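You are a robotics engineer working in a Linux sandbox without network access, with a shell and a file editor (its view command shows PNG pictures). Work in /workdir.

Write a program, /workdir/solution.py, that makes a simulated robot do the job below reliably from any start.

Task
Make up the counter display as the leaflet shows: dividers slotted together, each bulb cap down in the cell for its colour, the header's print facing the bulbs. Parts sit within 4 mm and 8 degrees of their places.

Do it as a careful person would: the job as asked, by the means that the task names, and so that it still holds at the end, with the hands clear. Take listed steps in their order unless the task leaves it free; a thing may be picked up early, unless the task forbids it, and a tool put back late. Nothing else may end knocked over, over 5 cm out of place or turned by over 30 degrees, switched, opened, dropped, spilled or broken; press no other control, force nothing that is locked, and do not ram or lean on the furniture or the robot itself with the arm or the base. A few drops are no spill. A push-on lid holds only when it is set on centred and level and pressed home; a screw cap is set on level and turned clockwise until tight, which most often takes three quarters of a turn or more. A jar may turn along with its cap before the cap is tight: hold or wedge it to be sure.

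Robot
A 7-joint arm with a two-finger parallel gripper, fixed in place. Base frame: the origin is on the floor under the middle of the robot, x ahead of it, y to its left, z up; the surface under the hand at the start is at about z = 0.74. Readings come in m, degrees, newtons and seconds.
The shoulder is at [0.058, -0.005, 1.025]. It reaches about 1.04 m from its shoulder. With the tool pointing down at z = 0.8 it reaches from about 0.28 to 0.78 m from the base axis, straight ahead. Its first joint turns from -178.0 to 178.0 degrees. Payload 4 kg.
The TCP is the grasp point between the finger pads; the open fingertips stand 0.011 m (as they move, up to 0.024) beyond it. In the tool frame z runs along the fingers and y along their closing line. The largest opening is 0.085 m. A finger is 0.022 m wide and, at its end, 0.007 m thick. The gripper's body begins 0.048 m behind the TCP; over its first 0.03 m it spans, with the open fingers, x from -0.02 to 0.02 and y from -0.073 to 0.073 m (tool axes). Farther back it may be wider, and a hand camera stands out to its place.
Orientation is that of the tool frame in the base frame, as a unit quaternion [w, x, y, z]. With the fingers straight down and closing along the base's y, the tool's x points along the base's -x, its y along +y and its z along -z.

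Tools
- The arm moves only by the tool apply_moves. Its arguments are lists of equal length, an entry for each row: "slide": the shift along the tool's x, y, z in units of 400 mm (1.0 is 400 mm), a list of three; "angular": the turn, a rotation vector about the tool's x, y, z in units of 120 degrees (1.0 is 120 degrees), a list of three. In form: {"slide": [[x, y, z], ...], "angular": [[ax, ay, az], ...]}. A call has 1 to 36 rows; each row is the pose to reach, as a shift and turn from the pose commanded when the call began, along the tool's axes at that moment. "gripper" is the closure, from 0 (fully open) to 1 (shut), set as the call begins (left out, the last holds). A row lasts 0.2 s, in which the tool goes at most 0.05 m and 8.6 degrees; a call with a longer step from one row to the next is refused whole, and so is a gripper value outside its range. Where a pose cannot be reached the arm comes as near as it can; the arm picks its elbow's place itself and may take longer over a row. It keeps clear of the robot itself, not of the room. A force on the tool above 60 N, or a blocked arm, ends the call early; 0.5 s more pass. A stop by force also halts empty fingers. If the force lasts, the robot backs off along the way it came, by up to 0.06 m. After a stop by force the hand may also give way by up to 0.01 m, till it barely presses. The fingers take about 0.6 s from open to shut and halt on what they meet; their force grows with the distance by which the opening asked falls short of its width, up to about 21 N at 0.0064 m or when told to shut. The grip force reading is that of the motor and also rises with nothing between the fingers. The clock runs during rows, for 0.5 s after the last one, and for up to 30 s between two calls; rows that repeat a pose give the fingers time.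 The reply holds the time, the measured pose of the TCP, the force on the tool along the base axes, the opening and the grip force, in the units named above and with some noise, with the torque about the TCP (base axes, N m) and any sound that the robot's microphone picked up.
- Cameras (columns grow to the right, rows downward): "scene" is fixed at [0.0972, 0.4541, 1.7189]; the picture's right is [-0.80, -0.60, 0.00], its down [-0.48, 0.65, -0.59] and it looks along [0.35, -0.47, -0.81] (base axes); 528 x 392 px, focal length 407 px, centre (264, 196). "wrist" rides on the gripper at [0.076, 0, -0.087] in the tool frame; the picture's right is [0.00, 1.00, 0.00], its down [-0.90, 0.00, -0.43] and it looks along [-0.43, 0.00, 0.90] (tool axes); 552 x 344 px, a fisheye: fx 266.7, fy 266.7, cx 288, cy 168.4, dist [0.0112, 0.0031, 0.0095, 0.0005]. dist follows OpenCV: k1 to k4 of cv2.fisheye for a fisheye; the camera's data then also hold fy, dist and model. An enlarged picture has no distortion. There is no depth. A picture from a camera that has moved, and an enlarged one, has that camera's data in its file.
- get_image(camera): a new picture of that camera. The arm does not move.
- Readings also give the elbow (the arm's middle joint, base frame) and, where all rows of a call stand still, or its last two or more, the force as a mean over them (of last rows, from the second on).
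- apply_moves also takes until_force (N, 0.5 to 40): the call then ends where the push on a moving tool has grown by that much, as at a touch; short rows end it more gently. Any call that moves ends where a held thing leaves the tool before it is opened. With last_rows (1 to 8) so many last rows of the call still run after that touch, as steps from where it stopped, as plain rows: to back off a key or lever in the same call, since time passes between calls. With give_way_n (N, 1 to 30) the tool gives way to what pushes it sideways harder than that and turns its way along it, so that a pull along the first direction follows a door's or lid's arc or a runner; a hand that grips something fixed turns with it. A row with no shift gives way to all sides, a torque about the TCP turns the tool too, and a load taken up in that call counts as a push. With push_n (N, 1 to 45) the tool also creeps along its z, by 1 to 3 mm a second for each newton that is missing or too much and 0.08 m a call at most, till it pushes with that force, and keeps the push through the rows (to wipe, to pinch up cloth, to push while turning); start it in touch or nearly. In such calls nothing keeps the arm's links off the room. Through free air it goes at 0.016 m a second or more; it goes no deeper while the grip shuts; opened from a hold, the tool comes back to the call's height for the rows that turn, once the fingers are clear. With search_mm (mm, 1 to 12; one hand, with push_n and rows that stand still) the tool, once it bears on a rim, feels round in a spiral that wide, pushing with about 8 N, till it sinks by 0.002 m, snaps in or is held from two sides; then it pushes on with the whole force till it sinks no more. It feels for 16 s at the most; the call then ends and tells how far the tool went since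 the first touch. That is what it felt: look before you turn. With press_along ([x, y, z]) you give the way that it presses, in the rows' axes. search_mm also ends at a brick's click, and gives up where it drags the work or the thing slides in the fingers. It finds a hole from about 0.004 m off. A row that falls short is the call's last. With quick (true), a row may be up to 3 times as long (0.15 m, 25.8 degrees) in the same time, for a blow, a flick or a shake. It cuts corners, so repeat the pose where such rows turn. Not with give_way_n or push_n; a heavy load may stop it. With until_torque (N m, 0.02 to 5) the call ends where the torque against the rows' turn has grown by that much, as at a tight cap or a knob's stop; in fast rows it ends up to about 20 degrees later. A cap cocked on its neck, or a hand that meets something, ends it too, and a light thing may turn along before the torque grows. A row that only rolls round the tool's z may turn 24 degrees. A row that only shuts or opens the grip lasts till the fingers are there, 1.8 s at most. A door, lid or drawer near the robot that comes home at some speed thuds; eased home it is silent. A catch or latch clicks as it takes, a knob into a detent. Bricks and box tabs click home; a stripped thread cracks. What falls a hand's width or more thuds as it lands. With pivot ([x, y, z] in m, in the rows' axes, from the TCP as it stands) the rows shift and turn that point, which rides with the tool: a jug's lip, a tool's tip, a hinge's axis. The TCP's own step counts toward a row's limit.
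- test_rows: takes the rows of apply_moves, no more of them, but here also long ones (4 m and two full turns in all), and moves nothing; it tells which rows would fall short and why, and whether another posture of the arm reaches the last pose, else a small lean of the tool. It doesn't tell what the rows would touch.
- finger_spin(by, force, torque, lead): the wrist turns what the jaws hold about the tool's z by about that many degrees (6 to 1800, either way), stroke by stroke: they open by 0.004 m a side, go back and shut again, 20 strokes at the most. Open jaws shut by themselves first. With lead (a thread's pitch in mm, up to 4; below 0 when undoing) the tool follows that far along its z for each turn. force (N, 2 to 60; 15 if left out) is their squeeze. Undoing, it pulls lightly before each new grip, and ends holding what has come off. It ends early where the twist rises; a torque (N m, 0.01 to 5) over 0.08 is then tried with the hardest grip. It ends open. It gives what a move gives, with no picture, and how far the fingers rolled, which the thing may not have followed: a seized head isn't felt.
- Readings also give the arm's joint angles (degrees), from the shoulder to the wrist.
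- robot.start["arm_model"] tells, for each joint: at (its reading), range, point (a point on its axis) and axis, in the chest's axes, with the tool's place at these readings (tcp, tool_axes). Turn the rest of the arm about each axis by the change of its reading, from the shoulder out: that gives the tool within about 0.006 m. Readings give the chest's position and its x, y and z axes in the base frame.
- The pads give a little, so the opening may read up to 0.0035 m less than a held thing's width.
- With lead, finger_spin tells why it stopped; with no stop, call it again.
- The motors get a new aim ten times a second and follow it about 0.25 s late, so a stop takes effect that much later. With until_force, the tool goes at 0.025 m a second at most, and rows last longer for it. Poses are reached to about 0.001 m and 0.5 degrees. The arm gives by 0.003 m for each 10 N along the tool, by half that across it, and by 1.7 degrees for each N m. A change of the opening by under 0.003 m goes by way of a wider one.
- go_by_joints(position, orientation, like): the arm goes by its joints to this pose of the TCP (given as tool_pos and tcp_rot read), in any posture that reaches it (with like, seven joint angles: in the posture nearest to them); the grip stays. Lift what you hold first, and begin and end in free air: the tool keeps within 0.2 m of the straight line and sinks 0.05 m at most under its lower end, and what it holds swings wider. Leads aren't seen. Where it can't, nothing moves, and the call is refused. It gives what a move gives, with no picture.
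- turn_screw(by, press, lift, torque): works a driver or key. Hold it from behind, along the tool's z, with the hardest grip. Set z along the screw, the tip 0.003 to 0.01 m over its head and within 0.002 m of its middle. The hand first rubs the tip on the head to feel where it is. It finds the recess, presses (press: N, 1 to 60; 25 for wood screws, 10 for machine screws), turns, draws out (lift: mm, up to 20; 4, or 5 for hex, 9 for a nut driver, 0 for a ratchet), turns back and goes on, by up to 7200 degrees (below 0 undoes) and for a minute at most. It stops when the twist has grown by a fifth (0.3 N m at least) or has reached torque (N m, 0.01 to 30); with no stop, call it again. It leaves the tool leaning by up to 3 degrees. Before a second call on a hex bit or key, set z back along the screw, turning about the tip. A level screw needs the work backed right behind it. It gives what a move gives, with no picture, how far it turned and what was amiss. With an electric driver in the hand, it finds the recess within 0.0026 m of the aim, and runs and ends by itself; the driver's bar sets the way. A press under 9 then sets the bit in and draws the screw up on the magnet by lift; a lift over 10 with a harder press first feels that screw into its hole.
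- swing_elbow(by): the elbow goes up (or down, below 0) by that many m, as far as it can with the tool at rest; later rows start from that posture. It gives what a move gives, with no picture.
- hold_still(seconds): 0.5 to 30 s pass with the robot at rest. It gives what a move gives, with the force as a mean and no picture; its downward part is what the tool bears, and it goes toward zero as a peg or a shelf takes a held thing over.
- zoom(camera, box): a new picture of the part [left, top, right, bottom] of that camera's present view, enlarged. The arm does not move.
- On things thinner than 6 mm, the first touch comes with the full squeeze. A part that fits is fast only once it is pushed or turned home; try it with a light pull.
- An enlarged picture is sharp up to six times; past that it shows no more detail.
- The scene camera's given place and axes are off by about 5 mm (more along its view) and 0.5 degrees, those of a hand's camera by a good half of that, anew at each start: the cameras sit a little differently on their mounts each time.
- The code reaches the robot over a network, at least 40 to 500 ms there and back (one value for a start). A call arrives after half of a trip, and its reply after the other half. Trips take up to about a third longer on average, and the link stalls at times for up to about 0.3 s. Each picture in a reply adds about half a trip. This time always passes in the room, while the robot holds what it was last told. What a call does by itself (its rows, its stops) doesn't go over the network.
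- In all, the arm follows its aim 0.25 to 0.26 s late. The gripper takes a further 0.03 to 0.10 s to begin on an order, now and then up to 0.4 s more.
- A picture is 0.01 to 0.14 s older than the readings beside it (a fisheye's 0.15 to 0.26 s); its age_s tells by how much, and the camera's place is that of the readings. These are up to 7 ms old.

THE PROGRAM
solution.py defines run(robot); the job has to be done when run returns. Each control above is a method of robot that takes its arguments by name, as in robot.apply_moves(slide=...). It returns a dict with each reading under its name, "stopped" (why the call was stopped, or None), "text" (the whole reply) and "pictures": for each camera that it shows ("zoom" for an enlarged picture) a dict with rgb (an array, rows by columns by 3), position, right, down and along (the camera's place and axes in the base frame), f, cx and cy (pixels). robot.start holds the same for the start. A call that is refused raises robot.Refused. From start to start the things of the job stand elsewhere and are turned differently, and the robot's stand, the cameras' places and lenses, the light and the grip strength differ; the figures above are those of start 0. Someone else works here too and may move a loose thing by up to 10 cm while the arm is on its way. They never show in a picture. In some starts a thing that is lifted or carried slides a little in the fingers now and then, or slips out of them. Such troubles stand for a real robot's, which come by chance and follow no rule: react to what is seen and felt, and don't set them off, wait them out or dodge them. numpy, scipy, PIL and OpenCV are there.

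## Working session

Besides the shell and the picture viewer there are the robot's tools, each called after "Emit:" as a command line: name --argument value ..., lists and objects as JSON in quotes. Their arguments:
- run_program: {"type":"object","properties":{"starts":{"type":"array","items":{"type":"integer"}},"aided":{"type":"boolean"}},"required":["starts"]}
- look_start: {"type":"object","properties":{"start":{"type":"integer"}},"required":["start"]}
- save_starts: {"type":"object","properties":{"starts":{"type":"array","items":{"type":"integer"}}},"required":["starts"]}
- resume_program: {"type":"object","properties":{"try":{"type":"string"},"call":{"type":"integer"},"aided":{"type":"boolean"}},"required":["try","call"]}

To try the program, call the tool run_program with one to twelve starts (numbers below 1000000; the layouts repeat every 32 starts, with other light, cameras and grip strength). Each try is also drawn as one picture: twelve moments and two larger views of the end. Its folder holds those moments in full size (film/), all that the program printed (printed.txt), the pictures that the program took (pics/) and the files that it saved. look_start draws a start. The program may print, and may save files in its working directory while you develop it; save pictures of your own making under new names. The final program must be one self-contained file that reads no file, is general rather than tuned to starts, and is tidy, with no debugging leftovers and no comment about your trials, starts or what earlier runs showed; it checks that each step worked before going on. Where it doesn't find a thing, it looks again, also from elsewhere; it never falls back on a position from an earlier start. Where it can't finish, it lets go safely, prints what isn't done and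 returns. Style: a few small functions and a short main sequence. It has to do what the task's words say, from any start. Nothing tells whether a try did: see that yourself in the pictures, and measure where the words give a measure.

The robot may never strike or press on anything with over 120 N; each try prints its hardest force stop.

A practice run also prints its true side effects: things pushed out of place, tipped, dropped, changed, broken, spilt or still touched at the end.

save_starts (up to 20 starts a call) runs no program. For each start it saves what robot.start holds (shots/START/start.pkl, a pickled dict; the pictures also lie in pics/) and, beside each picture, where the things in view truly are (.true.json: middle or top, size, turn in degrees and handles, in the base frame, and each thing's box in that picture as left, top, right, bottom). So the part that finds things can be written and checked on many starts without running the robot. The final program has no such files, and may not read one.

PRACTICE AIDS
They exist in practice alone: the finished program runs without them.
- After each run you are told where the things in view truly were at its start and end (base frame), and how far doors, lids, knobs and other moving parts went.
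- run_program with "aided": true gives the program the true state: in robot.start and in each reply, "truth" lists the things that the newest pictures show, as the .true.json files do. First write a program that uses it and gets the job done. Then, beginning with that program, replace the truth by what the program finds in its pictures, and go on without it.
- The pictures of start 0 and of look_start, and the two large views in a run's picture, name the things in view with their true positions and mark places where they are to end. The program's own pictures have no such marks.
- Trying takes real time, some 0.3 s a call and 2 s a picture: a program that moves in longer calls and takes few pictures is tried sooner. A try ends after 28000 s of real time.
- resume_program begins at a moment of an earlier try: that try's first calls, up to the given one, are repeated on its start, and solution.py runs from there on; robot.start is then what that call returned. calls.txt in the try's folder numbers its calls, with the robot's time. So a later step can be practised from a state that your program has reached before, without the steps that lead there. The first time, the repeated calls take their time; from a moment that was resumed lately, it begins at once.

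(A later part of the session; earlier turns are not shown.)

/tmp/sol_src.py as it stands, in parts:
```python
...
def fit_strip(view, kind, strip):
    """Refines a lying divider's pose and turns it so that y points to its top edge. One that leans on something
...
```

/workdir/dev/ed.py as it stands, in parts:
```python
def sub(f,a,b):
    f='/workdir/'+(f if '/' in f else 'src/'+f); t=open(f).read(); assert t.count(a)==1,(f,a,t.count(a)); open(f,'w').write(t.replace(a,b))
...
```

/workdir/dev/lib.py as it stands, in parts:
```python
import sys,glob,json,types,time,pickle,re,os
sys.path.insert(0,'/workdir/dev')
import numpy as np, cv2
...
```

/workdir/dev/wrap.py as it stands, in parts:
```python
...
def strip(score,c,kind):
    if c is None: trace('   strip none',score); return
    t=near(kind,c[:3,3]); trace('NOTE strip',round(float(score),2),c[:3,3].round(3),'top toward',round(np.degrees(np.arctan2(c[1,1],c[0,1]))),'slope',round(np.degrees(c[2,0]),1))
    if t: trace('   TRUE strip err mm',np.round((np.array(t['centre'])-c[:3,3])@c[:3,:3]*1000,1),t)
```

```bash
cd /workdir && sed -n 520,1000p solution.py
```

```text
    edge = (view.pale(), RACK_FOOT + CARD_SIZE["header"][2], box(-0.135, 0.135, -0.008, 0.008),
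            [box(-0.122, 0.122, -0.001, 0.001)], [])
    return [(score, pose @ shift(y=-y)) for score, pose in search(view, [edge], centre, 0.13, yaws, 0.0015)]


def search_strip(view, kind, centre, half, yaws):
    """Finds a divider that lies on its face, on the table or higher up. Returns (contrast, pose of its middle)."""
    x, _, y = np.divide(CARD_SIZE[kind], 2)
    shapes = box(-x - 0.02, x + 0.02, -y - 0.005, y + 0.005), [box(-x, x, -y, y)], []
    found = [(score, shift(z=z) @ pose) for z in TABLE + np.array([0.002, 0.018, 0.034, 0.05])
             for score, pose in search(view, [(view.tan(0.13), z, *shapes)], centre, half, yaws, 0.002)]
    return max(found, key=lambda entry: entry[0], default=(0, None))


def clear_strokes(view, tray, filled):
    """The strokes of the tray's outline to go by: not the holes of filled cells, nor the rim of a pale wall
    that is seen from outside, nor the back rim from right above, where a held header would hide it."""
    x, y, _ = placed(inv(tray), view.origin)
    walls = [True, x < TRAY_SIDE, y < HEADER_SLOT - 0.012, x > -TRAY_SIDE]
    return np.r_[np.repeat(walls, 24), np.repeat(np.arange(len(CELLS)) >= filled, 12)]


def fit_tray(views, tray, mount, filled=0, slack=0.0, reaches=(6, 3, 2)):
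    """Refines the tray's pose and, given slack, the camera's mount. The pose is None unless the holes and
    each wall's rim were found where the pictures should show them."""
    chosen = [clear_strokes(view, tray, filled) for view in views]

    def model(x):
        outline = placed(tray @ standing(*x[:3]), TRAY_OUTLINE)
        return [view.remount(mount + x[3:]).pixels(outline[some]) for view, some in zip(views, chosen)]

    spread = np.r_[0.01, 0.01, 5, np.repeat([0.004, 0.4], 3) * slack]
    x, found = fit([view.pale() * view.uncovered() for view in views], model, spread, reaches)
    shown = np.concatenate([np.isfinite(sample(view.uncovered(), marks)).all(1) & view.shows(marks[:, 0])
                            for view, marks in zip(views, model(x))])
    parts = np.concatenate([OUTLINE_PART[some] for some in chosen])
    hits, seen = np.bincount(parts, found & shown), np.bincount(parts, shown)
    sure = hits.sum() > 30 and (hits > 0.4 * seen - 3).all()
    return tray @ standing(*x[:3]) if sure else None, mount + x[3:]


def colour_gains(views, tray):
    """Gains that give the empty tray's floor its true tint, from the parts of it that are not overexposed."""
    floor = grid(np.linspace(-0.12, 0.12, 61), np.linspace(-0.09, 0.09, 46), FLOOR)
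    colours = np.concatenate([sample(view.rgb, view.pixels(placed(tray, floor))).reshape(-1, 3) for view in views])
    colours = colours[colours.max(1) < 0.97] + 1e-3
    return TRAY_TINT / np.median(colours / colours[:, 1:2], 0)


def fit_card(view, kind, card, spread=(0.01, 3)):
    """Refines a card's place across its length, and its yaw, by its top edge; None if the edge is not there."""
    length, thickness, _ = CARD_SIZE[kind]
    sides = strokes(box(-length / 2, length / 2, -thickness / 2, thickness / 2), 40).reshape(4, 40, 2, 3)
    across = placed(inv(card), view.origin)[1]
    outline = np.concatenate([sides[i] for i, sign in ((0, -1), (2, 1)) if kind == "header" or sign * across < 0.012])
    x, found = fit([view.card_tone(kind)], lambda x: [view.pixels(placed(card @ standing(0, *x), outline))],
                   np.array(spread), (12, 5, 2))
    shown = view.shows(view.pixels(placed(card @ standing(0, *x), outline[:, 0])), 2, FINGER_ROW - 5)
    return card @ standing(0, *x) if found.sum() > max(8, 0.42 * shown.sum()) else None


def fit_ends(view, kind, card):
    """Refines a card's place along its length by where its edge stops; None if neither end stands out."""
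    length, _, height = CARD_SIZE[kind]
    image, offsets, found = view.card_tone(kind), np.arange(-0.045, 0.045, 0.00025), []
    for sign in (1, -1):
        beyond = sign * placed(inv(card), view.origin)[0] > length / 2
        line = np.outer(length / 2 + offsets, sign * X) - (height - CHAMFER if beyond else CHAMFER) * UP
        pixels = view.pixels(placed(card, line))
        shown = view.shows(pixels, 2, FINGER_ROW - 2)
        if shown.sum() < 60 or (beyond and kind == "header"):
            continue
        tones, places = sample(image, pixels[None, shown])[0], offsets[shown]
        inside, outside = np.median(tones[:30]), 0.0
        for _ in range(2):
            excess = np.minimum(tones, inside) - (inside + outside) / 2
            end = places[np.cumsum(np.minimum(excess, 2 * excess)).argmax()]
            outside = np.interp(end + 0.003, places, tones)
        if inside > 0.1 and outside < 0.4 * inside and places[20] < end < places[-1] - 0.003:
            found.append(sign * (end + END_BLUR))
    return card @ shift(np.mean(found)) if found and np.ptp(found) < 0.005 else None


def fit_strip(view, kind, strip):
    """Refines a lying divider's pose and turns it so that y points to its top edge. One that leans on something
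    looks narrower. None unless both long edges and the notches were found."""
    length, _, height = CARD_SIZE[kind]
    image, outline = view.card_tone(kind), strokes(box(-length / 2, length / 2, -height / 2, height / 2), 24)

    def model(x):
        return [view.pixels(placed(strip @ shift(*x[:3]) @ turn((0, *x[3:5])), outline * (1, 1 + x[5], 1)))]

    x, found = fit([image], model, np.array([0.01, 0.01, 0.02, 3, 3, 0.04]), (12, 5, 2))
    strip = strip @ shift(*x[:3]) @ turn((0, *x[3:5]))
    near_notch = grid(np.arange(-0.007, 0.0071, 0.0005), np.arange(0.003, 0.0101, 0.001))
    dips = [sum(np.ptp(sample(image, view.pixels(placed(strip, near_notch * (1, side, 1) + notch * X))).mean(0))
                for notch in NOTCHES[kind]) for side in (1, -1)]
    edges = found.reshape(4, -1)[::2].mean(1)
    if not (edges.min() > 0.65 and -0.5 < x[5] < 0.2 and max(dips) > max(0.12, 4 * min(dips))):
        return None
    return strip if (dips[0] > dips[1]) == (kind == "long divider") else strip @ turn(UP, 180)


def read_plan(view):
    """The colours of the leaflet's plan, row by row from the back, and the leaflet's pose; None if not seen."""
    colours, spots = [], []
    for colour, hue in HUES.items():
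        mask = view.tinted(*hue, 0.35, 0.3).astype(np.uint8)
        _, _, stats, centres = cv2.connectedComponentsWithStats(mask, connectivity=4)
        for (_, _, width, height, area), centre in zip(stats[1:], centres[1:]):
            if 20 < area < 900 and area > 0.55 * width * height:
                colours.append(colour)
                spots.append(centre)
    spots = np.reshape(spots, (-1, 2))
    plan = placed(shift(z=PLAN_HEIGHT) @ turn(X, 90 - LEAFLET_LEAN), np.array(CELLS) / CELL * PLAN_PITCH)
    for left, right in itertools.permutations(view.at_height(spots, plan[0, 2]), 2):
        leaflet = standing(*(left + right)[:2] / 2, bearing(right - left)) @ shift(y=-plan[0, 1])
        if abs(norm(right - left) - 3 * PLAN_PITCH) < 0.005 and placed(inv(leaflet), SHOULDER)[1] < 0:
            expected = view.pixels(placed(leaflet, plan))
            misses = norm(expected[:, None] - spots, axis=-1)
            reading = [colours[i] for i in misses.argmin(1)]
            if misses.min(1).max() < 0.22 * norm(expected[1] - expected[0]):
                return reading, leaflet
    return None


def fit_globe(view, colour, centre, spread=(0.01, 0.01, 0.03)):
    """Refines a globe's place by its outline. Also tells which share of the outline was found."""
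    def model(x):
        sight = centre + x - view.origin
        right = unit(np.cross(view.axes[1], sight))
        radius = GLOBE - LIMB * norm(sight) / view.picture["f"]
        circle = strokes(ring(radius, 48), 1) @ np.array([right, np.cross(right, unit(sight)), sight])
        return [view.pixels(view.origin + circle + sight * np.sqrt(1 - (GLOBE / norm(sight)) ** 2))]

    size = GLOBE / norm(centre - view.origin) * view.picture["f"]
    x, found = fit([view.rgb @ np.float32(CONTRASTS[colour])], model, np.array(spread), (size / 2.5, size / 6, 2))
    return centre + x, found.mean()


def spot_bulbs(view):
    """The bulbs that a picture from the hand shows, as (colour, middle of the globe)."""
    step, bulbs = 0.003, []
    for colour, hue in HUES.items():
        plan, places = view.from_above(view.tinted(*hue), view.origin, 0.45, TABLE + 0.04, step)
        inner, outer = (cv2.GaussianBlur(plan, (0, 0), sigma / step) for sigma in (0.013, 0.035))
        score = inner - outer
        for place in places[(score > 0.2) & (score == cv2.dilate(score, np.ones((11, 11))))]:
            centre, found = fit_globe(view, colour, place)
            if found > 0.6 and 0.01 < centre[2] - TABLE < 0.085 and all(norm(centre - c) > GLOBE for _, c in bulbs):
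                bulbs.append((colour, centre))
    return bulbs


def find_cap(view, colour, centre, tilt):
    """The pose that fits best for a bulb with this tilt, and how well these show past the globe: its colour on
    the neck, less that beside the cap; the cap; the table beside the cap."""
    poses = np.array([shift(*centre) @ turn(UP, heading) @ turn(Y, -tilt) for heading in range(360)])

    def share(image, part):
        points = np.array([placed(pose, part) for pose in poses])
        shown = norm(np.cross(unit(points - view.origin), centre - view.origin), axis=-1) > GLOBE + 0.001
        return (sample(image, view.pixels(points)) * shown).sum(1) / np.maximum(shown.sum(1), 10)

    tint, table = view.tinted(*HUES[colour]), view.table()
    shares = np.c_[share(tint, NECK) - share(tint, BESIDE_CAP), share(1 - table, CAP), share(table, BESIDE_CAP)]
    best = shares.sum(1).argmax()
    return poses[best], shares[best]


def fit_bulb(view, colour, centre):
    """A bulb's pose and tilt from a close look. It lies, leans, or stands on the table or in the stock's pad."""
    centre, _ = fit_globe(view, colour, centre)
    pixel = view.pixels(centre)
    if centre[2] < TABLE + GLOBE + 0.008:
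        return find_cap(view, colour, view.at_height(pixel, TABLE + GLOBE), LYING)[0], LYING
    on_table = sample(view.table(), view.pixels(centre * [1, 1, 0] + FLOOR * UP + ring(0.028, 36))[None]).mean() > 0.05
    for tilt in (LYING, LEANING):
        pose, (neck, cap, beside) = find_cap(view, colour, centre, tilt)
        if neck > 0.5 or (on_table and cap + beside > 1.8):
            return shift(z=0.003) @ pose, LEANING
    feet = [TABLE] if on_table else [SEAT, FLOOR]
    return shift(*view.at_height(pixel, STEM + min(feet, key=lambda z: abs(z + STEM - centre[2])))), 0


def globe_lean(view, colour, centre):
    """How far to the side of its place the globe of a bulb in a cell is; None if it is not there."""
    seen, _ = fit_globe(view, colour, centre, (0.005, 0.005, 0.005))
    seen, found = fit_globe(view, colour, seen, (0.003, 0.003, 0.003))
    return (view.at_height(view.pixels(seen), centre[2] + 0.0015) - centre) * [1, 1, 0] if found > 0.35 else None


def globe_miss(view, colour, centre):
    """How far a globe is from where it is expected, across the line of sight; None if it is not there."""
    seen, found = fit_globe(view, colour, centre, (0.005, 0.005, 0.005))
    sight = unit(seen - view.origin)
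    return view.origin + sight * (sight @ (centre - view.origin)) - centre if found > 0.35 else None


# ---------------------------------------------------------------- what is known of the bench

class Bench:
    """Where the things stand, as last seen."""

    def __init__(self, arm):
        self.arm = arm
        self.tray = self.rack = self.leaflet = self.plan = None
        self.slots, self.loose, self.seated, self.filled = list(RACK_SLOTS), [], [], 0

    def card(self, slot):
        return self.rack @ in_rack(slot)

    def bulbs(self, colour):
        """The loose bulbs of a colour, the handiest first. Those printed on the leaflet do not count."""
        centres = [centre for c, centre in self.loose if c == colour and norm(centre - SHOULDER) < 0.9
                   and clearance(centre[None], self.arm.keep_off) > 0]
        return sorted(centres, key=lambda centre: norm((centre - self.tray[:3, 3])[:2]) - 20 * centre[2])

    def forget(self, centre):
        self.loose = [entry for entry in self.loose if norm((entry[1] - centre)[:2]) > 1.2 * GLOBE]

    def obstacles(self, but=None, walls=True, margin=0.005):
        """What the hand must keep off, each with a margin, but for the card of a slot or the bulb of a cell."""
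        solids = [solid(shift(z=TABLE), (-2, -2, -1), (2, 2, 0.4 * margin)), *self.arm.keep_off]
        solids += [card_solid(RACK_SLOTS[slot], self.card(slot), margin) for slot in self.slots if slot != but]
        solids += [card_solid(kind, self.tray @ seat, 0.0) for kind, seat in self.seated]
        solids += [bulb_solid(shift(*centre), 0.004) for _, centre in self.loose]
        solids += [bulb_solid(self.tray @ in_cell(cell), 0.0) for cell in CELLS[:self.filled] if cell != but]
        if walls:
            solids += [solid(self.tray, (x0, y0, 0), (x1, y1, top), 0.6 * margin) for x0, x1, y0, y1, top in TRAY_PARTS]
        return solids

    def note_bulbs(self, view):
        """Updates the loose bulbs: those that the view shows, and those that it should show but does not."""
        seen, kept = spot_bulbs(view), []
        for colour, centre in self.loose:
            pixel, sight = view.pixels(centre), unit(centre - view.origin)
            again = any(colour == c and norm(np.cross(sight, other - view.origin)) < GLOBE for c, other in seen)
            gone = view.shows(pixel, 5) and sample(view.table(), pixel[None, None])[0, 0] > 0.5
            if not again and not gone:
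                kept.append((colour, centre))
        self.loose = kept + [(colour, at_rest(view, centre)) for colour, centre in seen]
        for cell in CELLS[:self.filled]:
            self.forget(placed(self.tray, cell))


def in_rack(slot):
    return shift(0, slot, RACK_FOOT + CARD_SIZE[RACK_SLOTS[slot]][2])


def in_cell(cell):
    return shift(*cell) @ shift(z=SEAT + STEM)


def bulb_solid(bulb, margin):
    return solid(bulb, (0, 0, -STEM), (0, 0, 0), GLOBE + margin)


def card_solid(kind, card, margin):
    length, thickness, height = CARD_SIZE[kind]
    return solid(card, (-length / 2, -thickness / 2, -height), (length / 2, thickness / 2, 0), margin)


def at_rest(view, centre):
    """Moves a globe along its line of sight to the height of a standing or a lying bulb, if it is near that."""
    z = min(TABLE + STEM, TABLE + GLOBE, key=lambda z: abs(z - centre[2]))
    return view.at_height(view.pixels(centre), z) if abs(z - centre[2]) < 0.02 else centre


def crowding(points, solids):
    """A cost for coming too near the obstacles."""
    gap = clearance(points, solids)
    return np.inf if gap < -0.004 else 8000 * max(0.0, 0.002 - gap)


def look_at(arm, target, distance, angle=None, slant=0):
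    """A picture of the target from above; unless told otherwise, the wrist turns as little as it can."""
    arm.travel(viewpoint(target, distance, np.clip(arm.joints[6] + 180, 30, 330) if angle is None else angle, slant))
    return arm.look()


def look_along(arm, pose, distance):
    """A picture from above in which the pose's x axis runs from side to side."""
    angle = (bearing(pose[:3, 0]) - bearing(pose[:3, 3] - SHOULDER) - 90) % 180
    angles = [a for a in (angle, angle + 180) if 20 < a < 340]
    return look_at(arm, pose[:3, 3], distance, min(angles, key=lambda a: abs(a - arm.joints[6] - 180)))


def overviews(arm):
    """Pictures of the whole bench: the first one, then new ones with the arm out of the way on either side."""
    yield View(arm.robot.start["pictures"]["scene"])
    for azimuth in (-40, 70):
        arm.travel(from_polar(azimuth, 0.38, 1.08, azimuth + 180, 0, 0, 0))
        yield View(arm.robot.get_image(camera="scene")["pictures"]["scene"])


def survey(bench):
    """Finds the tray. The pad that holds spare bulbs looks much like it, so the one nearer the rack is tried first."""
    arm, middle = bench.arm, (0.35, 0.15)
    for scene in overviews(arm):
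        rack = search_rack(scene, bench.slots[:-1], middle, 0.7, np.arange(0, 360, 4), 0.004)[0][1]
        guesses = [pose for score, pose in search_tray(scene, middle, 0.6, np.arange(0, 180, 4), 0.004) if score > 0.18]
        for guess in sorted(guesses, key=lambda pose: norm((pose - rack)[:2, 3])):
            view = look_at(arm, placed(guess, FLOOR * UP), 0.33)
            found = search_tray(view, guess[:2, 3], 0.15, np.arange(0, 180, 3), 0.003)
            for (_, pose), flip in itertools.product(found, (0, 180)):
                bench.tray, _ = fit_tray([view], pose @ turn(UP, flip), arm.mount, slack=1.0)
                if bench.tray is not None and calibrate(bench):
                    return
    raise Unfinished("the tray was not found")


def find_rack(bench):
    """Finds the full rack by its dividers, and which way round it stands by the header's print."""
    slots, header = bench.slots[:-1], in_rack(max(RACK_SLOTS))
    for angle, scene in zip((None, 90, 270), overviews(bench.arm)):
        guess = search_rack(scene, slots, bench.tray[:2, 3], 0.45, np.arange(0, 360, 4), 0.004)[0][1]
        view = look_at(bench.arm, placed(guess, RACK_FOOT * UP), 0.38, angle)
        for score, rack in search_rack(view, slots, guess[:2, 3], 0.18, np.arange(0, 360, 2), 0.003)[:1]:
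            bench.rack = max(rack, rack @ turn(UP, 180), key=lambda rack: print_share(view, rack @ header))
            if score > 0.3 and print_share(view, bench.rack @ header) > 0.2:
                return
    raise Unfinished("the rack was not found")


def calibrate(bench):
    """Works out, from four looks at the tray, where it stands, and the mount and the cast of the hand's camera."""
    arm, middle = bench.arm, placed(bench.tray, FLOOR * UP)
    aside = turn(UP, bearing(middle - SHOULDER))[:3, 1]
    shots = [(315, 0.30, 0.0, 18), (225, 0.26, 0.06, 0), (135, 0.28, -0.06, -10), (45, 0.30, 0.0, 18)]
    views = [look_at(arm, middle + off * aside, distance, angle, slant)
             for angle, distance, off, slant in (shots if arm.joints[6] > 0 else shots[::-1])]
    tray, mount = fit_tray(views, bench.tray, arm.mount, slack=1.0, reaches=(9, 4, 2, 2))
    if tray is not None:
        bench.tray, arm.mount, arm.gains = tray, mount, colour_gains(views, tray)
        for view in views:
            bench.note_bulbs(View(view.picture, mount, arm.gains))
    return tray is not None


def find_tray(bench):
    """Looks for the tray from above, around where it last stood. Returns the view that showed it."""
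    yaws = bearing(bench.tray[:, 0]) + np.arange(-45, 46, 2)
    for distance, angle in ((0.33, None), (0.42, 90), (0.42, 270)):
        view = look_at(bench.arm, placed(bench.tray, FLOOR * UP), distance, angle)
        for _, guess in search_tray(view, bench.tray[:2, 3], 0.14, yaws, 0.003, bench.filled):
            tray, _ = fit_tray([view], guess, bench.arm.mount, bench.filled, reaches=(9, 4, 2))
            if tray is not None:
                bench.tray = tray
                return view
    raise Unfinished("the tray was not found again")


def read_leaflet(bench):
    """Reads the plan of colours, looking beyond the tray in one direction after another."""
    offset = placed(bench.tray, FLOOR * UP) - SHOULDER
    for azimuth, slant in itertools.product((-12, -28, 5, 25), (25, 15)):
        target = SHOULDER + placed(turn(UP, azimuth), offset + 0.2 * unit(offset * [1, 1, 0]))
        found = read_plan(look_at(bench.arm, target, 0.38 - slant / 800, 25 if bench.arm.joints[6] < 0 else 335, slant))
        if found:
            bench.plan, leaflet = found
            face = leaflet @ shift(z=PLAN_HEIGHT) @ turn(X, -LEAFLET_LEAN)
            bench.arm.keep_off = [solid(face, (-0.342, 0, -0.045), (0.078, 0.15, 0.257), 0.008)]
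            return
    raise Unfinished("the leaflet's plan was not found")


def find_bulbs(bench, colour):
    """Looks over the table, first on the side away from the rack, until a bulb of the colour is known."""
    start = bearing(bench.tray[:3, 3] - SHOULDER)
    way = np.sign(wrap(start - bearing(bench.rack[:3, 3] - SHOULDER)))
    for radius, azimuth in itertools.product((0.52, 0.36, 0.66), (35, 65, 10, 90, -20, -50)):
        if bench.bulbs(colour):
            return bench.bulbs(colour)
        target = SHOULDER + placed(turn(UP, start + way * azimuth), (radius, 0, TABLE + STEM - SHOULDER[2]))
        if clearance(target[None], bench.arm.keep_off) > 0.05:
            bench.note_bulbs(look_at(bench.arm, target, 0.36, 90 if bench.arm.joints[6] < 0 else 270))
    raise Unfinished(f"no {colour} bulb was found")


# ---------------------------------------------------------------- putting a thing into the tray

EASY_REACH = 0.48


def aim(bench, seat, held, outline, measure):
    """Carries the thing in the hand over its seat in the tray's frame and looks at both. held is its pose in
    the tool frame, and is returned as refined by measure(view, pose)."""
    arm = bench.arm
    for looked_from_above in (False, True):
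        arm.load = placed(held, outline)
        arm.travel(shift(z=HOVER - placed(seat, outline)[:, 2].min()) @ bench.tray @ seat @ inv(held))
        view = arm.look()
        tray, seen = fit_tray([view], bench.tray, arm.mount, bench.filled)[0], measure(view, view.tool @ held)
        held = held if seen is None else inv(view.tool) @ seen
        bench.tray = bench.tray if tray is None else tray
        if tray is not None or looked_from_above:
            return held
        find_tray(bench)


def put(bench, seat, held, outline, entry, measure):
    """Lowers the thing in the hand to its seat; entry is how far above it the thing may first touch.
    True once it is down, with the hand still shut."""
    arm = bench.arm
    for width in (4, 5, 7, 9):
        held = aim(bench, seat, held, outline, measure)
        down = bench.tray @ seat @ inv(held)
        if arm.feel(shift(z=entry + 0.004) @ down):
            arm.trim(shift(z=entry + 0.004) @ down)
            arm.feel(shift(z=-entry - 0.008) @ arm.pose, 5.0, 0.003)
        for options in ({}, {}, {"search_mm": width}):
            if 0.005 < arm.measured[2, 3] - down[2, 3] < entry:
                arm.press(**options)
        if arm.measured[2, 3] - down[2, 3] < 0.005:
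            return True
        arm.line(shift(z=0.015) @ arm.pose)
    return False


def free_spot(arm):
    """Looks for a roomy place on the table that is easy to reach: near the hand, else farther to either side."""
    step, spots = 0.005, []
    for azimuth in bearing(arm.pose[:3, 3] - SHOULDER) + np.array([0, -25, 25]):
        target = SHOULDER + placed(turn(UP, azimuth), (EASY_REACH, 0, TABLE - SHOULDER[2]))
        view = look_at(arm, target, 0.4)
        bare, places = view.from_above(view.table(), target, 0.3, TABLE, step)
        room = step * cv2.distanceTransform(np.pad(bare > 0.5, 1).astype(np.uint8), cv2.DIST_L2, 5)[1:-1, 1:-1]
        merit = np.minimum(room, 0.09) - 2.5 * (norm((places - SHOULDER)[..., :2], axis=-1) - EASY_REACH) ** 2
        spots.append((merit.max(), places.reshape(-1, 3)[merit.argmax()]))
        if merit.max() > 0.055:
            break
    return max(spots, key=lambda entry: entry[0])[1]


def put_aside(arm):
    """Lowers the thing in the hand onto a free part of the table, and lets go."""
    carried = turn(UP, -bearing(arm.pose[:3, 3] - SHOULDER)) @ shift(*-arm.pose[:3, 3]) @ arm.pose
    spot = free_spot(arm)
    pose = turn(UP, bearing(spot - SHOULDER)) @ carried
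    arm.travel(shift(*spot + (0.07 - placed(pose, arm.load)[:, 2].min()) * UP) @ pose)
    arm.feel(shift(*spot + 0.025 * UP) @ pose, 6.0)
    let_go(arm, arm.opening + 0.015)


def let_go(arm, width):
    """Opens a little and draws the fingers out."""
    arm.load = arm.load[:0]
    arm.grip(width)
    arm.line(shift(z=0.02) @ arm.pose @ shift(z=-0.03))


# ---------------------------------------------------------------- dividers and header

CARD_GAP = 0.019
# How a card is pinched: the grip's depth, the depth of the line that the hand leans about, its leans, its opening.
PINCHES = {"header": (0.014, 0.007, range(-18, 19, 3), CARD_GAP),
           "standing": (0.011, 0.016, range(-30, 31, 3), CARD_GAP),
           "lying": (0.011, 0.026, (-50, -45), 0.031)}
ASTRIDE = shift(0, 0.009, -0.018)  # from the pinch to where the fingers have both edges of a lying divider between them
GRIP_OFFSETS = {"long divider": np.arange(-0.091, 0.1, 0.013), "short divider": (-0.062, -0.014, 0, 0.014, 0.062),
                "header": np.arange(-0.108, 0.11, 0.012)}


def card_outline(kind):
    length, _, height = CARD_SIZE[kind]
    return strokes(box(-length / 2, length / 2, -height, 0), 8)[:, 0] @ turn(X, 90)[:3, :3].T


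def plan_card_grip(bench, slot, card, seat, pinch):
    """Chooses how to hold a card: (tool in the card's frame, the hand's lean across the card, its seat), or None.
    The lean keeps the hand off the header or brings the card within reach; the card follows it once lifted."""
    kind, (depth, hinge, rolls, opening) = RACK_SLOTS[slot], PINCHES[pinch]
    length, _, height = CARD_SIZE[kind]
    at_card, at_tray = bench.obstacles(slot), bench.obstacles(slot, walls=False)
    wide, narrow = hand_outline(opening), hand_outline(CARD_GAP)
    outline, rise = card_outline(kind), HOVER - seat[2, 3] + height

    def poses(offset, side, pitch, roll, flip):
        grip = shift(offset, 0, -depth) @ turn(Y, pitch) @ turn(UP, side) @ DOWN @ shift(z=-tips(0))
        return grip, shift(z=-hinge) @ turn(X, roll) @ shift(z=hinge), seat @ turn(UP, flip)
```

```bash
cd /workdir && sed -n 1000,1512p solution.py
```

```text
        return grip, shift(z=-hinge) @ turn(X, roll) @ shift(z=hinge), seat @ turn(UP, flip)

    def costs(offset, side, pitch, roll, flip):
        yield 60 * abs(offset) + 0.7 * abs(pitch) + 0.6 * abs(roll)
        yield 500 * abs(offset) if kind == "header" else sight(offset, side, pitch)
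        yield placing(offset, side, pitch, flip)
        grip, lean, place = poses(offset, side, pitch, roll, flip)
        pick = card @ lean @ (ASTRIDE if pinch == "lying" else shift()) @ grip
        yield max(strain(pick), strain(pick @ shift(z=-0.045)), strain(shift(z=0.03) @ pick))
        yield abs(twist(pick) - twist(bench.tray @ place @ grip)) / 60
        yield crowding(np.r_[placed(pick, wide), placed(pick @ shift(z=-0.045), wide),
                             placed(shift(z=0.03) @ card @ lean, outline)], at_card)

    @functools.cache
    def sight(offset, side, pitch):
        grip = poses(offset, side, pitch, 0, 0)[0]
        end = max(placed(inv(grip), [length / 2 * X, -length / 2 * X]), key=lambda point: point[0])
        slant = np.degrees(np.arctan2(CAMERA[0] - end[0], end[2] - CAMERA[2]))
        return 0.3 * abs(slant - 3) if -6 < slant < 25 else 25

    @functools.cache
    def placing(offset, side, pitch, flip):
        grip, _, place = poses(offset, side, pitch, 0, flip)
        down = bench.tray @ place @ grip
        return max(strain(down), strain(shift(z=rise) @ down)) + crowding(placed(down, narrow), at_tray)

    best = cheapest(itertools.product(GRIP_OFFSETS[kind], (0, 180), range(-35, 36, 5), rolls,
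                                      (0,) if kind == "header" else (0, 180)), costs)
    return best and poses(*best)


def find_header_end(bench, slot):
    """Looks closely at one end of the header, as neither shows once the hand is over its middle."""
    card = bench.card(slot)
    for target in sorted(placed(card, [0.087 * X, -0.087 * X]), key=lambda point: -norm(point - bench.tray[:3, 3])):
        view = look_at(bench.arm, target, 0.17)
        seen = fit_card(view, "header", card)
        seen = seen if seen is None else fit_ends(view, "header", seen)
        if seen is not None:
            bench.rack = seen @ inv(card) @ bench.rack
            return True
    return False


def search_dividers(view, bench, yaws):
    """Finds the rack by its dividers. Its last place is favoured, lest a missing one pass for a shift by one slot."""
    found = [(favour * score, rack) for half, favour in ((0.01, 1.2), (0.14, 1.0))
             for score, rack in search_rack(view, bench.slots[:-1], bench.rack[:2, 3], half, yaws, 0.002)]
    return sorted(found, key=lambda entry: -entry[0])


def find_card(bench, slot):
    """Looks for the rack from above, by the cards that are still in it."""
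    header, yaws = RACK_SLOTS[slot] == "header", bearing(bench.rack[:, 0]) + np.arange(-40, 41, 2)
    if header and find_header_end(bench, slot):
        return True
    ahead = placed(bench.card(slot), -0.03 * header * Y)
    for distance, angle in ((0.28, None), (0.36, 90), (0.36, 270)):
        view = look_at(bench.arm, ahead, distance, angle)
        found = search_header(view, ahead[:2], yaws) if header else search_dividers(view, bench, yaws)
        if found and found[0][0] > 0.27:
            bench.rack = found[0][1]
            if not header or find_header_end(bench, slot):
                return True
    return False


def lift_card(arm, kind, pose, held):
    """Pinches a card at the tool's pose and lifts it; held is the card's pose in the tool frame. True if it came."""
    if arm.feel(pose) and 0.0012 < arm.grip(0) < 0.009:
        arm.load = placed(held, card_outline(kind))
        if arm.line(shift(z=0.03) @ arm.pose, 0.008):
            return True
    let_go(arm, CARD_GAP)
    return False


def take_card(bench, slot, seat):
    """Lifts the card out of the rack. Returns its seat and its pose in the tool frame, or None."""
    arm, kind = bench.arm, RACK_SLOTS[slot]
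    if not find_card(bench, slot):
        return None
    plan = plan_card_grip(bench, slot, bench.card(slot), seat, "header" if kind == "header" else "standing")
    if plan is None:
        raise Unfinished(f"a {kind} is out of reach")
    grip, lean, place = plan
    arm.travel(bench.card(slot) @ lean @ grip @ shift(z=-0.045), CARD_GAP)
    view = arm.look()
    card = fit_card(view, kind, bench.card(slot))
    if card is None or apart(card, bench.card(slot)) > 0.01:
        return None
    seen = None if kind == "header" else fit_ends(view, kind, card)
    card = card if seen is None else seen
    bench.rack = card @ inv(bench.card(slot)) @ bench.rack
    return (place, inv(grip)) if lift_card(arm, kind, card @ lean @ grip, inv(grip)) else None


# ---------------------------------------------------------------- bulbs

BULB_GAP, DEEP, SHALLOW = 0.064, 0.008, -0.003  # the opening, and how far the fingertips go past the globe's middle
ANY_YAW = range(0, 360, 15)
ACROSS, ASKEW = ([yaw for yaw in ANY_YAW if abs(wrap(2 * yaw)) <= 2 * limit] for limit in (15, 45))
BULB_OUTLINE = np.r_[ring(GLOBE, 8), ring(CAP_RADIUS, 4) - STEM * UP]


def plan_bulb_grip(bench, view, bulb, cell, yaws, depth=DEEP):
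    """Chooses how to hold a bulb: (tool in the bulb's frame, its seat), or None. The hand is pitched to reach
    far, and to take a lying bulb so that it can be turned upright."""
    at_bulb, at_tray = bench.obstacles(cell), bench.obstacles(cell, walls=False)
    wide, narrow, now = hand_outline(BULB_GAP), hand_outline(2 * GLOBE + 0.005), bench.arm.joints[6] + 180
    cluttered = 1 - view.table()

    def poses(yaw, pitch, corner):
        grip = turn(UP, yaw) @ turn(Y, pitch) @ DOWN @ shift(z=depth - tips(2 * GLOBE))
        return grip, in_cell(cell) @ turn(UP, corner - yaw)

    def costs(yaw, pitch, corner):
        yield pitch ** 2 / 60
        grip, seat = poses(yaw, pitch, corner)
        pick, down = bulb @ grip, bench.tray @ seat @ grip
        yield 110 * (1 + pick[2, 2])
        yield max(strain(pick), strain(pick @ shift(z=-0.06)), strain(shift(z=0.03) @ pick))
        yield max(strain(down), strain(shift(z=HOVER - SEAT) @ down))
        yield (abs(twist(pick) - now) + abs(twist(pick) - twist(down))) / 30
        hand = placed(pick, wide)
        yield crowding(hand, at_bulb)
        yield crowding(placed(shift(z=0.005) @ down, narrow), at_tray)
        low = hand[hand[:, 2] < FLOOR + 0.003]
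        yield 2 * sample(cluttered, view.pixels(low)[None]).sum() if len(low) else 0

    best = cheapest(itertools.product(yaws, range(-56, 57, 4), (45, 135, 225, 315)), costs)
    return best and poses(*best)


def measure_bulb(view, colour, bulb):
    """Finds how far a held bulb has sunk in the fingers."""
    miss, sight = globe_miss(view, colour, bulb[:3, 3]), unit(bulb[:3, 3] - view.origin)
    return None if miss is None else shift(z=miss[2] / (1.1 - sight[2] ** 2)) @ bulb


def reach_for_bulb(arm, colour, bulb, grip, doubt):
    """Puts the open fingers round a bulb that must be within doubt of its pose. Returns its refined pose, or None."""
    arm.travel(bulb @ grip @ shift(z=-0.06), BULB_GAP)
    miss = globe_miss(arm.look(), colour, bulb[:3, 3])
    if miss is None or norm(miss) > doubt:
        return None
    bulb = shift(*0.6 * miss[:2]) @ bulb
    if arm.feel(bulb @ grip):
        return bulb
    let_go(arm, BULB_GAP)
    return None


def lift_bulb(arm, colour, bulb, grip, doubt):
    """Grips and lifts a bulb. Returns its pose in the tool frame, or None."""
    bulb = reach_for_bulb(arm, colour, bulb, grip, doubt)
    if bulb is None:
        return None
    if 0.038 < arm.grip(0) < 0.05:
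        held = inv(arm.measured) @ bulb
        arm.load = placed(held, BULB_OUTLINE)
        if arm.line(shift(z=0.03) @ arm.pose, 0.012):
            return held
    let_go(arm, BULB_GAP)
    return None


def seat_bulb(bench, colour, seat, held):
    """Puts the bulb in the hand into its cell. True if it stays there once it is let go."""
    arm = bench.arm
    if not put(bench, seat, held, BULB_OUTLINE, FLOOR - SEAT, lambda view, bulb: measure_bulb(view, colour, bulb)):
        put_aside(arm)
        return False
    arm.trim(bench.tray @ seat @ inv(held), held[:3, 3])
    let_go(arm, 2 * GLOBE + 0.005)
    miss = globe_miss(arm.look(), colour, (bench.tray @ seat)[:3, 3])
    return miss is not None and norm(miss) < 0.009


def bring_bulb(bench, colour, centre, cell, second_try):
    """One try at bringing the bulb last seen at the centre to the cell. A bulb that cannot be turned upright
    from where it rests is first laid somewhere better. False if the hand has not lifted it."""
    view = look_at(bench.arm, centre, 0.22)
    bench.forget(centre)
    bench.note_bulbs(view)
    near = [other for other in bench.bulbs(colour) if norm((other - centre)[:2]) < 0.04]
    if not near:
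        return False
    bulb, tilt = fit_bulb(view, colour, near[0])
    bench.forget(bulb[:3, 3])
    awkward = tilt == LEANING or (tilt == LYING and second_try)
    direct = not awkward and plan_bulb_grip(bench, view, bulb, cell, ACROSS if tilt else ANY_YAW)
    if not direct:
        bulb = shift(*bulb[:3, 3]) @ turn(UP, bearing(bulb[:3, 0]))
    plan = direct or plan_bulb_grip(bench, view, bulb, cell, *((ASKEW, SHALLOW) if tilt == LYING else (ACROSS, DEEP)))
    held = plan and lift_bulb(bench.arm, colour, bulb, plan[0], 0.003 if direct else 0.008)
    if held is None:
        bench.loose.append((colour, bulb[:3, 3]))
        return False
    if not direct:
        put_aside(bench.arm)
    elif seat_bulb(bench, colour, plan[1], held):
        bench.filled += 1
    return True


def set_bulb(bench, colour):
    """Fills the next cell with a bulb of the colour."""
    arm, index, misses = bench.arm, bench.filled, 0
    for _ in range(10):
        known = find_bulbs(bench, colour)
        try:
            handled = bring_bulb(bench, colour, known[misses // 2 % len(known)], CELLS[index], misses % 2)
        except Slipped:
            handled = True
            let_go(arm, BULB_GAP)
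        if bench.filled > index:
            return
        misses = 0 if handled else misses + 1
        if handled:
            bench.note_bulbs(look_at(arm, arm.pose[:3, 3] * [1, 1, 0] + (TABLE + GLOBE) * UP, 0.3))
    raise Unfinished(f"a {colour} bulb could not be put into its cell")


def straighten(bench, view, colour, cell, lean):
    """Stands up a bulb that leans in its hole: the closing fingers push it one way, the hand draws it the other."""
    arm, upright = bench.arm, bench.tray @ in_cell(cell)
    plan = plan_bulb_grip(bench, view, shift(*lean) @ upright, cell, ANY_YAW, 0.003)
    if plan and reach_for_bulb(arm, colour, shift(*lean) @ upright, plan[0], 0.004) is not None:
        down = upright @ plan[0]
        arm.line(arm.pose @ shift(y=(inv(arm.measured) @ down)[1, 3]), 0.003)
        arm.grip(0)
        arm.trim(down, np.zeros(3))
        arm.press()
        let_go(arm, 2 * GLOBE + 0.005)


def check_bulbs(bench):
    """Looks at the filled cells from above until every bulb stands upright in its own."""
    for limit in np.linspace(0.003, 0.0045, 7):
        view = find_tray(bench)
        leans = [globe_lean(view, colour, (bench.tray @ in_cell(cell))[:3, 3])
                 for colour, cell in zip(bench.plan, CELLS[:bench.filled])]
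        if all(lean is not None and norm(lean) < limit for lean in leans):
            return
        worst = np.argmax([0 if lean is None else norm(lean) for lean in leans])
        if leans[worst] is not None and norm(leans[worst]) >= limit:
            straighten(bench, view, bench.plan[worst], CELLS[worst], leans[worst])
    raise Unfinished("a bulb does not stand upright in its cell")


# ---------------------------------------------------------------- a divider that has fallen over

EDGE_GAP = 0.031


def measure_strip(arm, kind, guess):
    """The pose of a lying divider from a close look, or None."""
    view = look_along(arm, guess, 0.23)
    score, strip = search_strip(view, kind, guess[:2, 3], 0.04, bearing(guess[:, 0]) + np.arange(-15, 16))
    strip = fit_strip(view, kind, strip) if score > 0.45 else None
    return strip


def find_stray(bench, slot):
    """Looks under the hand, at the rack and at the tray for a divider that lies on its face."""
    arm, kind, looked = bench.arm, RACK_SLOTS[slot], []
    card = bench.card(slot)
    below = shift(*(arm.pose - card)[:2, 3]) @ card
    for place in (below, card, between(card, bench.tray @ shift(z=RIM), 0.5), bench.tray @ shift(z=RIM)):
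        if all(norm((place - other)[:2, 3]) > 0.1 for other in looked):
            looked.append(place)
            score, guess = search_strip(look_along(arm, place, 0.34), kind, place[:2, 3], 0.14, np.arange(0, 180, 2))
            strip = measure_strip(arm, kind, guess) if score > 0.42 else None
            if strip is not None:
                return strip
    return None


def on_edge(strip):
    """The pose that a lying divider would have if it were stood up on its bottom edge."""
    height = CARD_SIZE["long divider"][2]
    return strip @ shift(0, -height / 2, height)


def rests(kind):
    """Places in the tray's frame where a divider can lie with room under it: from the front wall to the
    back wall, or across the long dividers."""
    slope = np.degrees(np.arctan2(BACK_RIM - RIM, TRAY_BACK - TRAY_FRONT)) if kind == "long divider" else 0
    offsets = (0.004,) if slope else (-0.008, -0.02)
    return [shift(x, y, (RIM + BACK_RIM) / 2) @ turn(X, slope) @ turn(UP, yaw)
            for x in (0.04, 0.09) for y in offsets for yaw in (90, 270)]


def plan_edge_grip(bench, slot, strip, seat):
    """Chooses how to hold a lying divider between its edges: (tool in its frame, the hand's lean across it, where
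    to lay it), or None. Only the fingertips may brush against the next card in the rack."""
    kind, hand, solids = RACK_SLOTS[slot], hand_outline(EDGE_GAP), bench.obstacles(slot)
    (length, _, height), body = CARD_SIZE[kind], hand[hand[:, 2] < tips(EDGE_GAP) - 0.02]
    rack = solid(bench.rack, (-0.075, -0.1, 0), (0.075, 0.14, RACK_TOP), 0.003)
    bare = [rack] + bench.obstacles(slot, margin=0.0)[1:]
    places = [rest for rest in rests(kind) if plan_card_grip(bench, slot, on_edge(bench.tray @ rest), seat, "lying")]

    def grip(offset, pitch, roll, side):
        room = placed(strip, offset * X)[2] - TABLE - np.sin(np.radians(np.abs([pitch, roll]))) @ (0.011, 0.024)
        return shift(offset, 0, -min(0.013, room)) @ turn(Y, pitch) @ turn(UP, side) @ DOWN @ shift(z=-tips(height))

    def reaching(pose):
        return max(strain(pose), strain(pose @ shift(z=-0.04)), strain(shift(z=0.04) @ pose))

    @functools.cache
    def picking(offset, pitch, roll, side):
        pick = strip @ turn(X, roll) @ grip(offset, pitch, roll, side)
        cost = reaching(pick) + crowding(placed(pick, hand), bare)
        return cost if cost == np.inf else cost + crowding(
            np.r_[placed(pick, body), placed(pick @ shift(z=-0.03), body)], solids[1:])

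    def costs(offset, pitch, roll, side, index):
        on_table = placed(strip, offset * X)[2] < TABLE + 0.008
        yield 100 * abs(offset)
        yield 5 * (abs(pitch) + abs(roll)) if on_table else 0.5 * abs(pitch) + (roll - 12) ** 2 / 15
        yield picking(offset, pitch, roll, side)
        down = bench.tray @ places[index] @ grip(offset, pitch, roll, side)
        yield reaching(down)
        yield crowding(placed(down, hand), solids)

    offsets = np.linspace(-1, 1, 17) * (length / 2 - 0.003)
    options = itertools.product(offsets, range(-40, 41, 8), range(-12, 29, 4), (0, 180), range(len(places)))
    best = cheapest(options, costs)
    return best and (grip(*best[:4]), turn(X, best[2]), places[best[4]])


def lay_on_tray(bench, slot, strip, seat):
    """Lifts a lying divider by its edges and lays it across the tray. Returns its pose there, or None.
    One that has flipped round between the pads is let go at a slant, so that it falls flat."""
    arm, (length, _, height) = bench.arm, CARD_SIZE[RACK_SLOTS[slot]]
    plan = plan_edge_grip(bench, slot, strip, seat)
    if plan is None:
        raise Unfinished(f"a fallen {RACK_SLOTS[slot]} is out of reach")
    (grip, lean, rest), outline = plan, strokes(box(-length / 2, length / 2, -height / 2, height / 2), 8)[:, 0]
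    pick = strip @ lean @ grip
    arm.travel(pick @ shift(z=-0.04), EDGE_GAP)
    arm.trim(pick @ shift(z=-0.04), np.zeros(3))
    arm.feel(shift(*(arm.pose - arm.measured)[:2, 3]) @ pick, 3.0, 0.003)
    if not 0.0012 < arm.grip(0) < 1.15 * height:
        let_go(arm, EDGE_GAP)
        return None
    held = inv(shift(z=min(0.003, (arm.measured - pick)[2, 3])) @ grip)
    arm.load = placed(held, outline)
    arm.line(shift(z=0.035) @ arm.pose, 0.008)
    aim(bench, rest, held, outline, lambda view, strip: None)
    arm.feel(shift(z=-0.004) @ bench.tray @ rest @ inv(held), 3.0)
    if arm.opening < height / 2:
        arm.line(shift(z=0.004) @ arm.pose @ held @ turn(X, 30) @ inv(held))
    let_go(arm, EDGE_GAP + 0.004)
    return bench.tray @ rest


def stand_up(arm, card, lean, grip):
    """Squeezes a divider that lies on the tray, with the hand leaning so that its edges slide round, then turns
    it upright. The upper finger keeps still, as a stop for the bottom edge. False if something is in the way."""
    hinge, astride = shift(z=PINCHES["lying"][1]), card @ lean @ ASTRIDE @ grip
    arm.travel(astride @ shift(z=-0.045), EDGE_GAP)
    if not arm.feel(astride):
        let_go(arm, EDGE_GAP)
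        return False
    arm.trim(astride, np.zeros(3))
    for width in (0.018, 0.0135, 0.009, 0.005):
        arm.grip(width)
        hand = shift(0, width / 2, ASTRIDE[2, 3]) @ grip
        arm.line(card @ lean @ hand)
    return arm.glide([card @ inv(hinge) @ turn(turn_of(lean), share) @ hinge @ hand for share in np.linspace(1, 0, 10)])


def take_stray(bench, slot, strip, seat):
    """Takes a lying divider by way of the tray, where a finger can get under it. Returns as take_card does."""
    arm, kind = bench.arm, RACK_SLOTS[slot]
    rest = lay_on_tray(bench, slot, strip, seat)
    strip = None if rest is None else measure_strip(arm, kind, rest)
    if strip is None:
        return None
    card = on_edge(rest @ standing(*placed(inv(rest), strip[:3, 3])[:2], bearing((inv(rest) @ strip)[:, 0])))
    plan = plan_card_grip(bench, slot, card, seat, "lying")
    if plan is None:
        return None
    grip, lean, place = plan
    lifted = stand_up(arm, card, lean, grip) and lift_card(arm, kind, card @ grip, inv(grip))
    return (place, inv(grip)) if lifted else None


# ---------------------------------------------------------------- seating the cards

def stands_seated(bench, kind, seat):
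    """Looks from the side, where a raised end shows as a shift of the divider's top edge."""
    card = bench.tray @ seat
    sides = [card @ shift(y=y) @ turn(UP, 90) for y in (0.13, -0.13)]
    view = look_along(bench.arm, min(sides, key=lambda side: abs(norm(side[:3, 3] - SHOULDER) - 0.5)), 0.19)
    tray, _ = fit_tray([view], bench.tray, bench.arm.mount)
    card = card if tray is None else tray @ seat
    seen = fit_card(view, kind, card)
    ends = np.outer((-0.5, 0.5), CARD_SIZE[kind][0] * X)
    return seen is not None and np.abs(placed(inv(card) @ seen, ends)[:, 1]).max() < 0.007


def seat_divider(bench, kind, seat, held):
    """Puts the divider in the hand into the tray, and lifts it again if it is not down at both ends."""
    arm, entry = bench.arm, RIM - FLOOR if kind == "long divider" else CARD_SIZE[kind][2]
    for _ in range(3):
        if not put(bench, seat, held, card_outline(kind), entry, lambda view, card: fit_ends(view, kind, card)):
            break
        released = arm.measured
        let_go(arm, 0.013)
        if stands_seated(bench, kind, seat):
            return
        arm.travel(released @ shift(z=-0.045), CARD_GAP)
        if not lift_card(arm, kind, released, held):
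            raise Slipped(f"a {kind} could not be lifted again")
    raise Unfinished(f"a {kind} would not go in")


def ease_header_in(bench, seat, held):
    """Lowers the header before the tray's back wall, leans it on the wall and eases it down into the slot. Where a
    corner bears on the slot's end, the moment about the bottom edge tells which way to go. True once it is down."""
    arm, (along, back) = bench.arm, bench.tray[:3, :2].T
    down = bench.tray @ seat @ inv(held)
    lever = down[:3, 3] - placed(bench.tray @ seat, -CARD_SIZE["header"][2] * UP)
    before = shift(*(BACK_RIM - SEAT - 0.006) * UP - 0.005 * back) @ down
    if not arm.feel(before, 2.5):
        return False
    arm.trim(before)
    arm.line(shift(*0.009 * back) @ arm.pose, 0.003)
    for _ in range(40):
        offset = (arm.measured - down)[:3, 3]
        if offset[2] < 0.024 or abs(offset @ along) > 0.015:
            break
        arm.follow([shift(z=-0.002) @ arm.pose] * 3)
        moment = (arm.torque + np.cross(lever, arm.force)) @ back
        if arm.force[2] > 5 or (arm.force[2] > 1.5 and abs(moment) > 0.22):
            lifted = shift(z=0.004) @ arm.pose
            arm.follow([lifted] + [shift(*0.004 * np.sign(moment) * along) @ lifted] * 2)
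    arm.feel(shift(z=-0.028) @ arm.pose)
    return arm.measured[2, 3] - down[2, 3] < 0.012


def seat_header(bench, seat, held):
    """Puts the header in the hand into its slot, rests it on the back wall and checks that its print shows."""
    arm = bench.arm
    for _ in range(4):
        aim(bench, seat, held, card_outline("header"), lambda view, card: None)
        if ease_header_in(bench, seat, held):
            arm.line(shift(*0.002 * bench.tray[:3, 1]) @ arm.pose, 0.001)
            let_go(arm, 0.013)
            view = look_along(arm, bench.tray @ shift(0, -CELL, FLOOR) @ turn(UP, 90), 0.36)
            if print_share(view, bench.tray @ seat) < 0.1:
                raise Unfinished("the header's print is not seen behind the bulbs")
            return
        arm.line(shift(z=0.04) @ arm.pose, 0.01)
    raise Unfinished("the header would not go in")


def set_card(bench, slot, seat):
    """Takes the card from its slot in the rack to its seat in the tray, and goes after it if it slips."""
    kind = RACK_SLOTS[slot]
    for attempt in range(8):
        try:
            strip = find_stray(bench, slot) if attempt and kind != "header" else None
            taken = take_card(bench, slot, seat) if strip is None else take_stray(bench, slot, strip, seat)
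            if taken is None:
                continue
            seat_header(bench, *taken) if kind == "header" else seat_divider(bench, kind, *taken)
            bench.slots.remove(slot)
            bench.seated.append((kind, seat))
            return
        except Slipped:
            let_go(bench.arm, CARD_GAP)
    raise Unfinished(f"a {kind} could not be taken")


# ---------------------------------------------------------------- the job

def make_up_display(bench):
    survey(bench)
    read_leaflet(bench)
    find_rack(bench)
    top = FLOOR + CARD_SIZE["long divider"][2]
    for slot, y in ((0.042, CELL / 2), (0.084, -CELL / 2)):
        set_card(bench, slot, shift(0, y, top))
    for slot, x in ((0.0, -CELL), (-0.042, 0), (-0.084, CELL)):
        set_card(bench, slot, shift(x, 0, top) @ turn(UP, 90))
    for row in np.reshape(bench.plan, (3, 4)):
        for colour in row:
            set_bulb(bench, colour)
        check_bulbs(bench)
    set_card(bench, max(RACK_SLOTS), shift(0, HEADER_SLOT, SEAT + CARD_SIZE["header"][2]))


def withdraw(arm):
    """Sets down what the hand still holds and raises the hand clear of everything."""
    with contextlib.suppress(Unfinished, Slipped):
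        if len(arm.load):
            put_aside(arm)
    with contextlib.suppress(Unfinished):
        look_at(arm, arm.pose[:3, 3] * [1, 1, 0] + TABLE * UP, 0.4)


def run(robot):
    bench = Bench(Arm(robot))
    try:
        make_up_display(bench)
    except (Unfinished, Slipped, robot.Refused) as trouble:
        left = [RACK_SLOTS[slot] for slot in bench.slots] + ["bulb"] * (len(CELLS) - bench.filled)
        print(f"Not finished: {trouble}. Not in place:", ", ".join(f"{left.count(k)} x {k}" for k in sorted(set(left))))
        withdraw(bench.arm)
```

```bash
cd /workdir && python - <<'E'
import sys; sys.path.insert(0,'/workdir/dev')
from ed import sub
sub('h_stray.py','''    strip = fit_strip(view, kind, strip) if score > 0.45 else None
''','''    strip = fit_strip(view, kind, strip) if score > 0.45 else None
''') if False else None
E
grep -n -A8 "def measure_strip" src/h_stray.py; cat dev/ed.py; sed -n 1,40p dev/lib.py
```

```text
8:def measure_strip(arm, kind, guess):
9-    """The pose of a lying divider from a close look, or None."""
10-    view = look_along(arm, guess, 0.23)
11-    score, strip = search_strip(view, kind, guess[:2, 3], 0.04, bearing(guess[:, 0]) + np.arange(-15, 16))
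12-    strip = fit_strip(view, kind, strip) if score > 0.45 else None
13-    DEV.strip(score, strip, kind) #DEV
14-    return strip
15-
16-
def sub(f,a,b):
    f='/workdir/'+(f if '/' in f else 'src/'+f); t=open(f).read(); assert t.count(a)==1,(f,a,t.count(a)); open(f,'w').write(t.replace(a,b))
def cut(f,a,b,new):
    f='/workdir/'+(f if '/' in f else 'src/'+f); t=open(f).read(); assert t.count(a)==1,(f,a,t.count(a)); i=t.index(a); j=t.index(b,i+1) if b else len(t); open(f,'w').write(t[:i]+new+t[j:])
import sys,glob,json,types,time,pickle,re,os
sys.path.insert(0,'/workdir/dev')
import numpy as np, cv2
from base import load
from reach import truth
def source(dev=False):
    t=''.join(open(f).read() for f in sorted(glob.glob('/workdir/src/[a-z]_*.py')))
    if not dev: return ''.join(l for l in t.splitlines(True) if '#DEV' not in l)
    return t
def module(dev=False):
    m=types.ModuleType('sol'); open('/tmp/sol_src.py','w').write(source(dev)); 
    if dev: m.trace=print; import wrap; m.DEV=wrap
    exec(compile(source(dev),'/tmp/sol_src.py','exec'),m.__dict__); return m
def shots(): return sorted(int(x.split('/')[-1]) for x in glob.glob('/workdir/shots/*'))
def record(run,start='*'):
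    d=glob.glob(f'/workdir/runs/{run:03d}_start{start}')[0]; f=open(d+'/rec.pkl','rb'); out=[]
    while True:
        try: out.append(pickle.load(f))
        except EOFError: break
    for r in out:
        for p in r[3]['pictures'].values(): p['rgb']=cv2.imdecode(p['rgb'],1)
    return out
def pics(rec,cam='wrist'): return [(r[0],r[3]['pictures'][cam]) for r in rec[1:] if cam in r[3]['pictures']]
```

```bash
cd /workdir && python - <<'E'
import sys; sys.path.insert(0,'/workdir/dev')
from ed import sub
sub('h_stray.py','''    strip = fit_strip(view, kind, strip) if score > 0.45 else None
    DEV.strip(score, strip, kind) #DEV
    return strip
''','''    return fit_strip(view, kind, strip) if score > 0.45 else None
''')
E
python build.py final && grep -nE "DEV|trace|truth|open\(|pickle" solution.py; cp solution.py /tmp/final_051.py; md5sum solution.py
```

```text
1511 lines
71f851f4a3fb250beecca1300df71e35  solution.py
```

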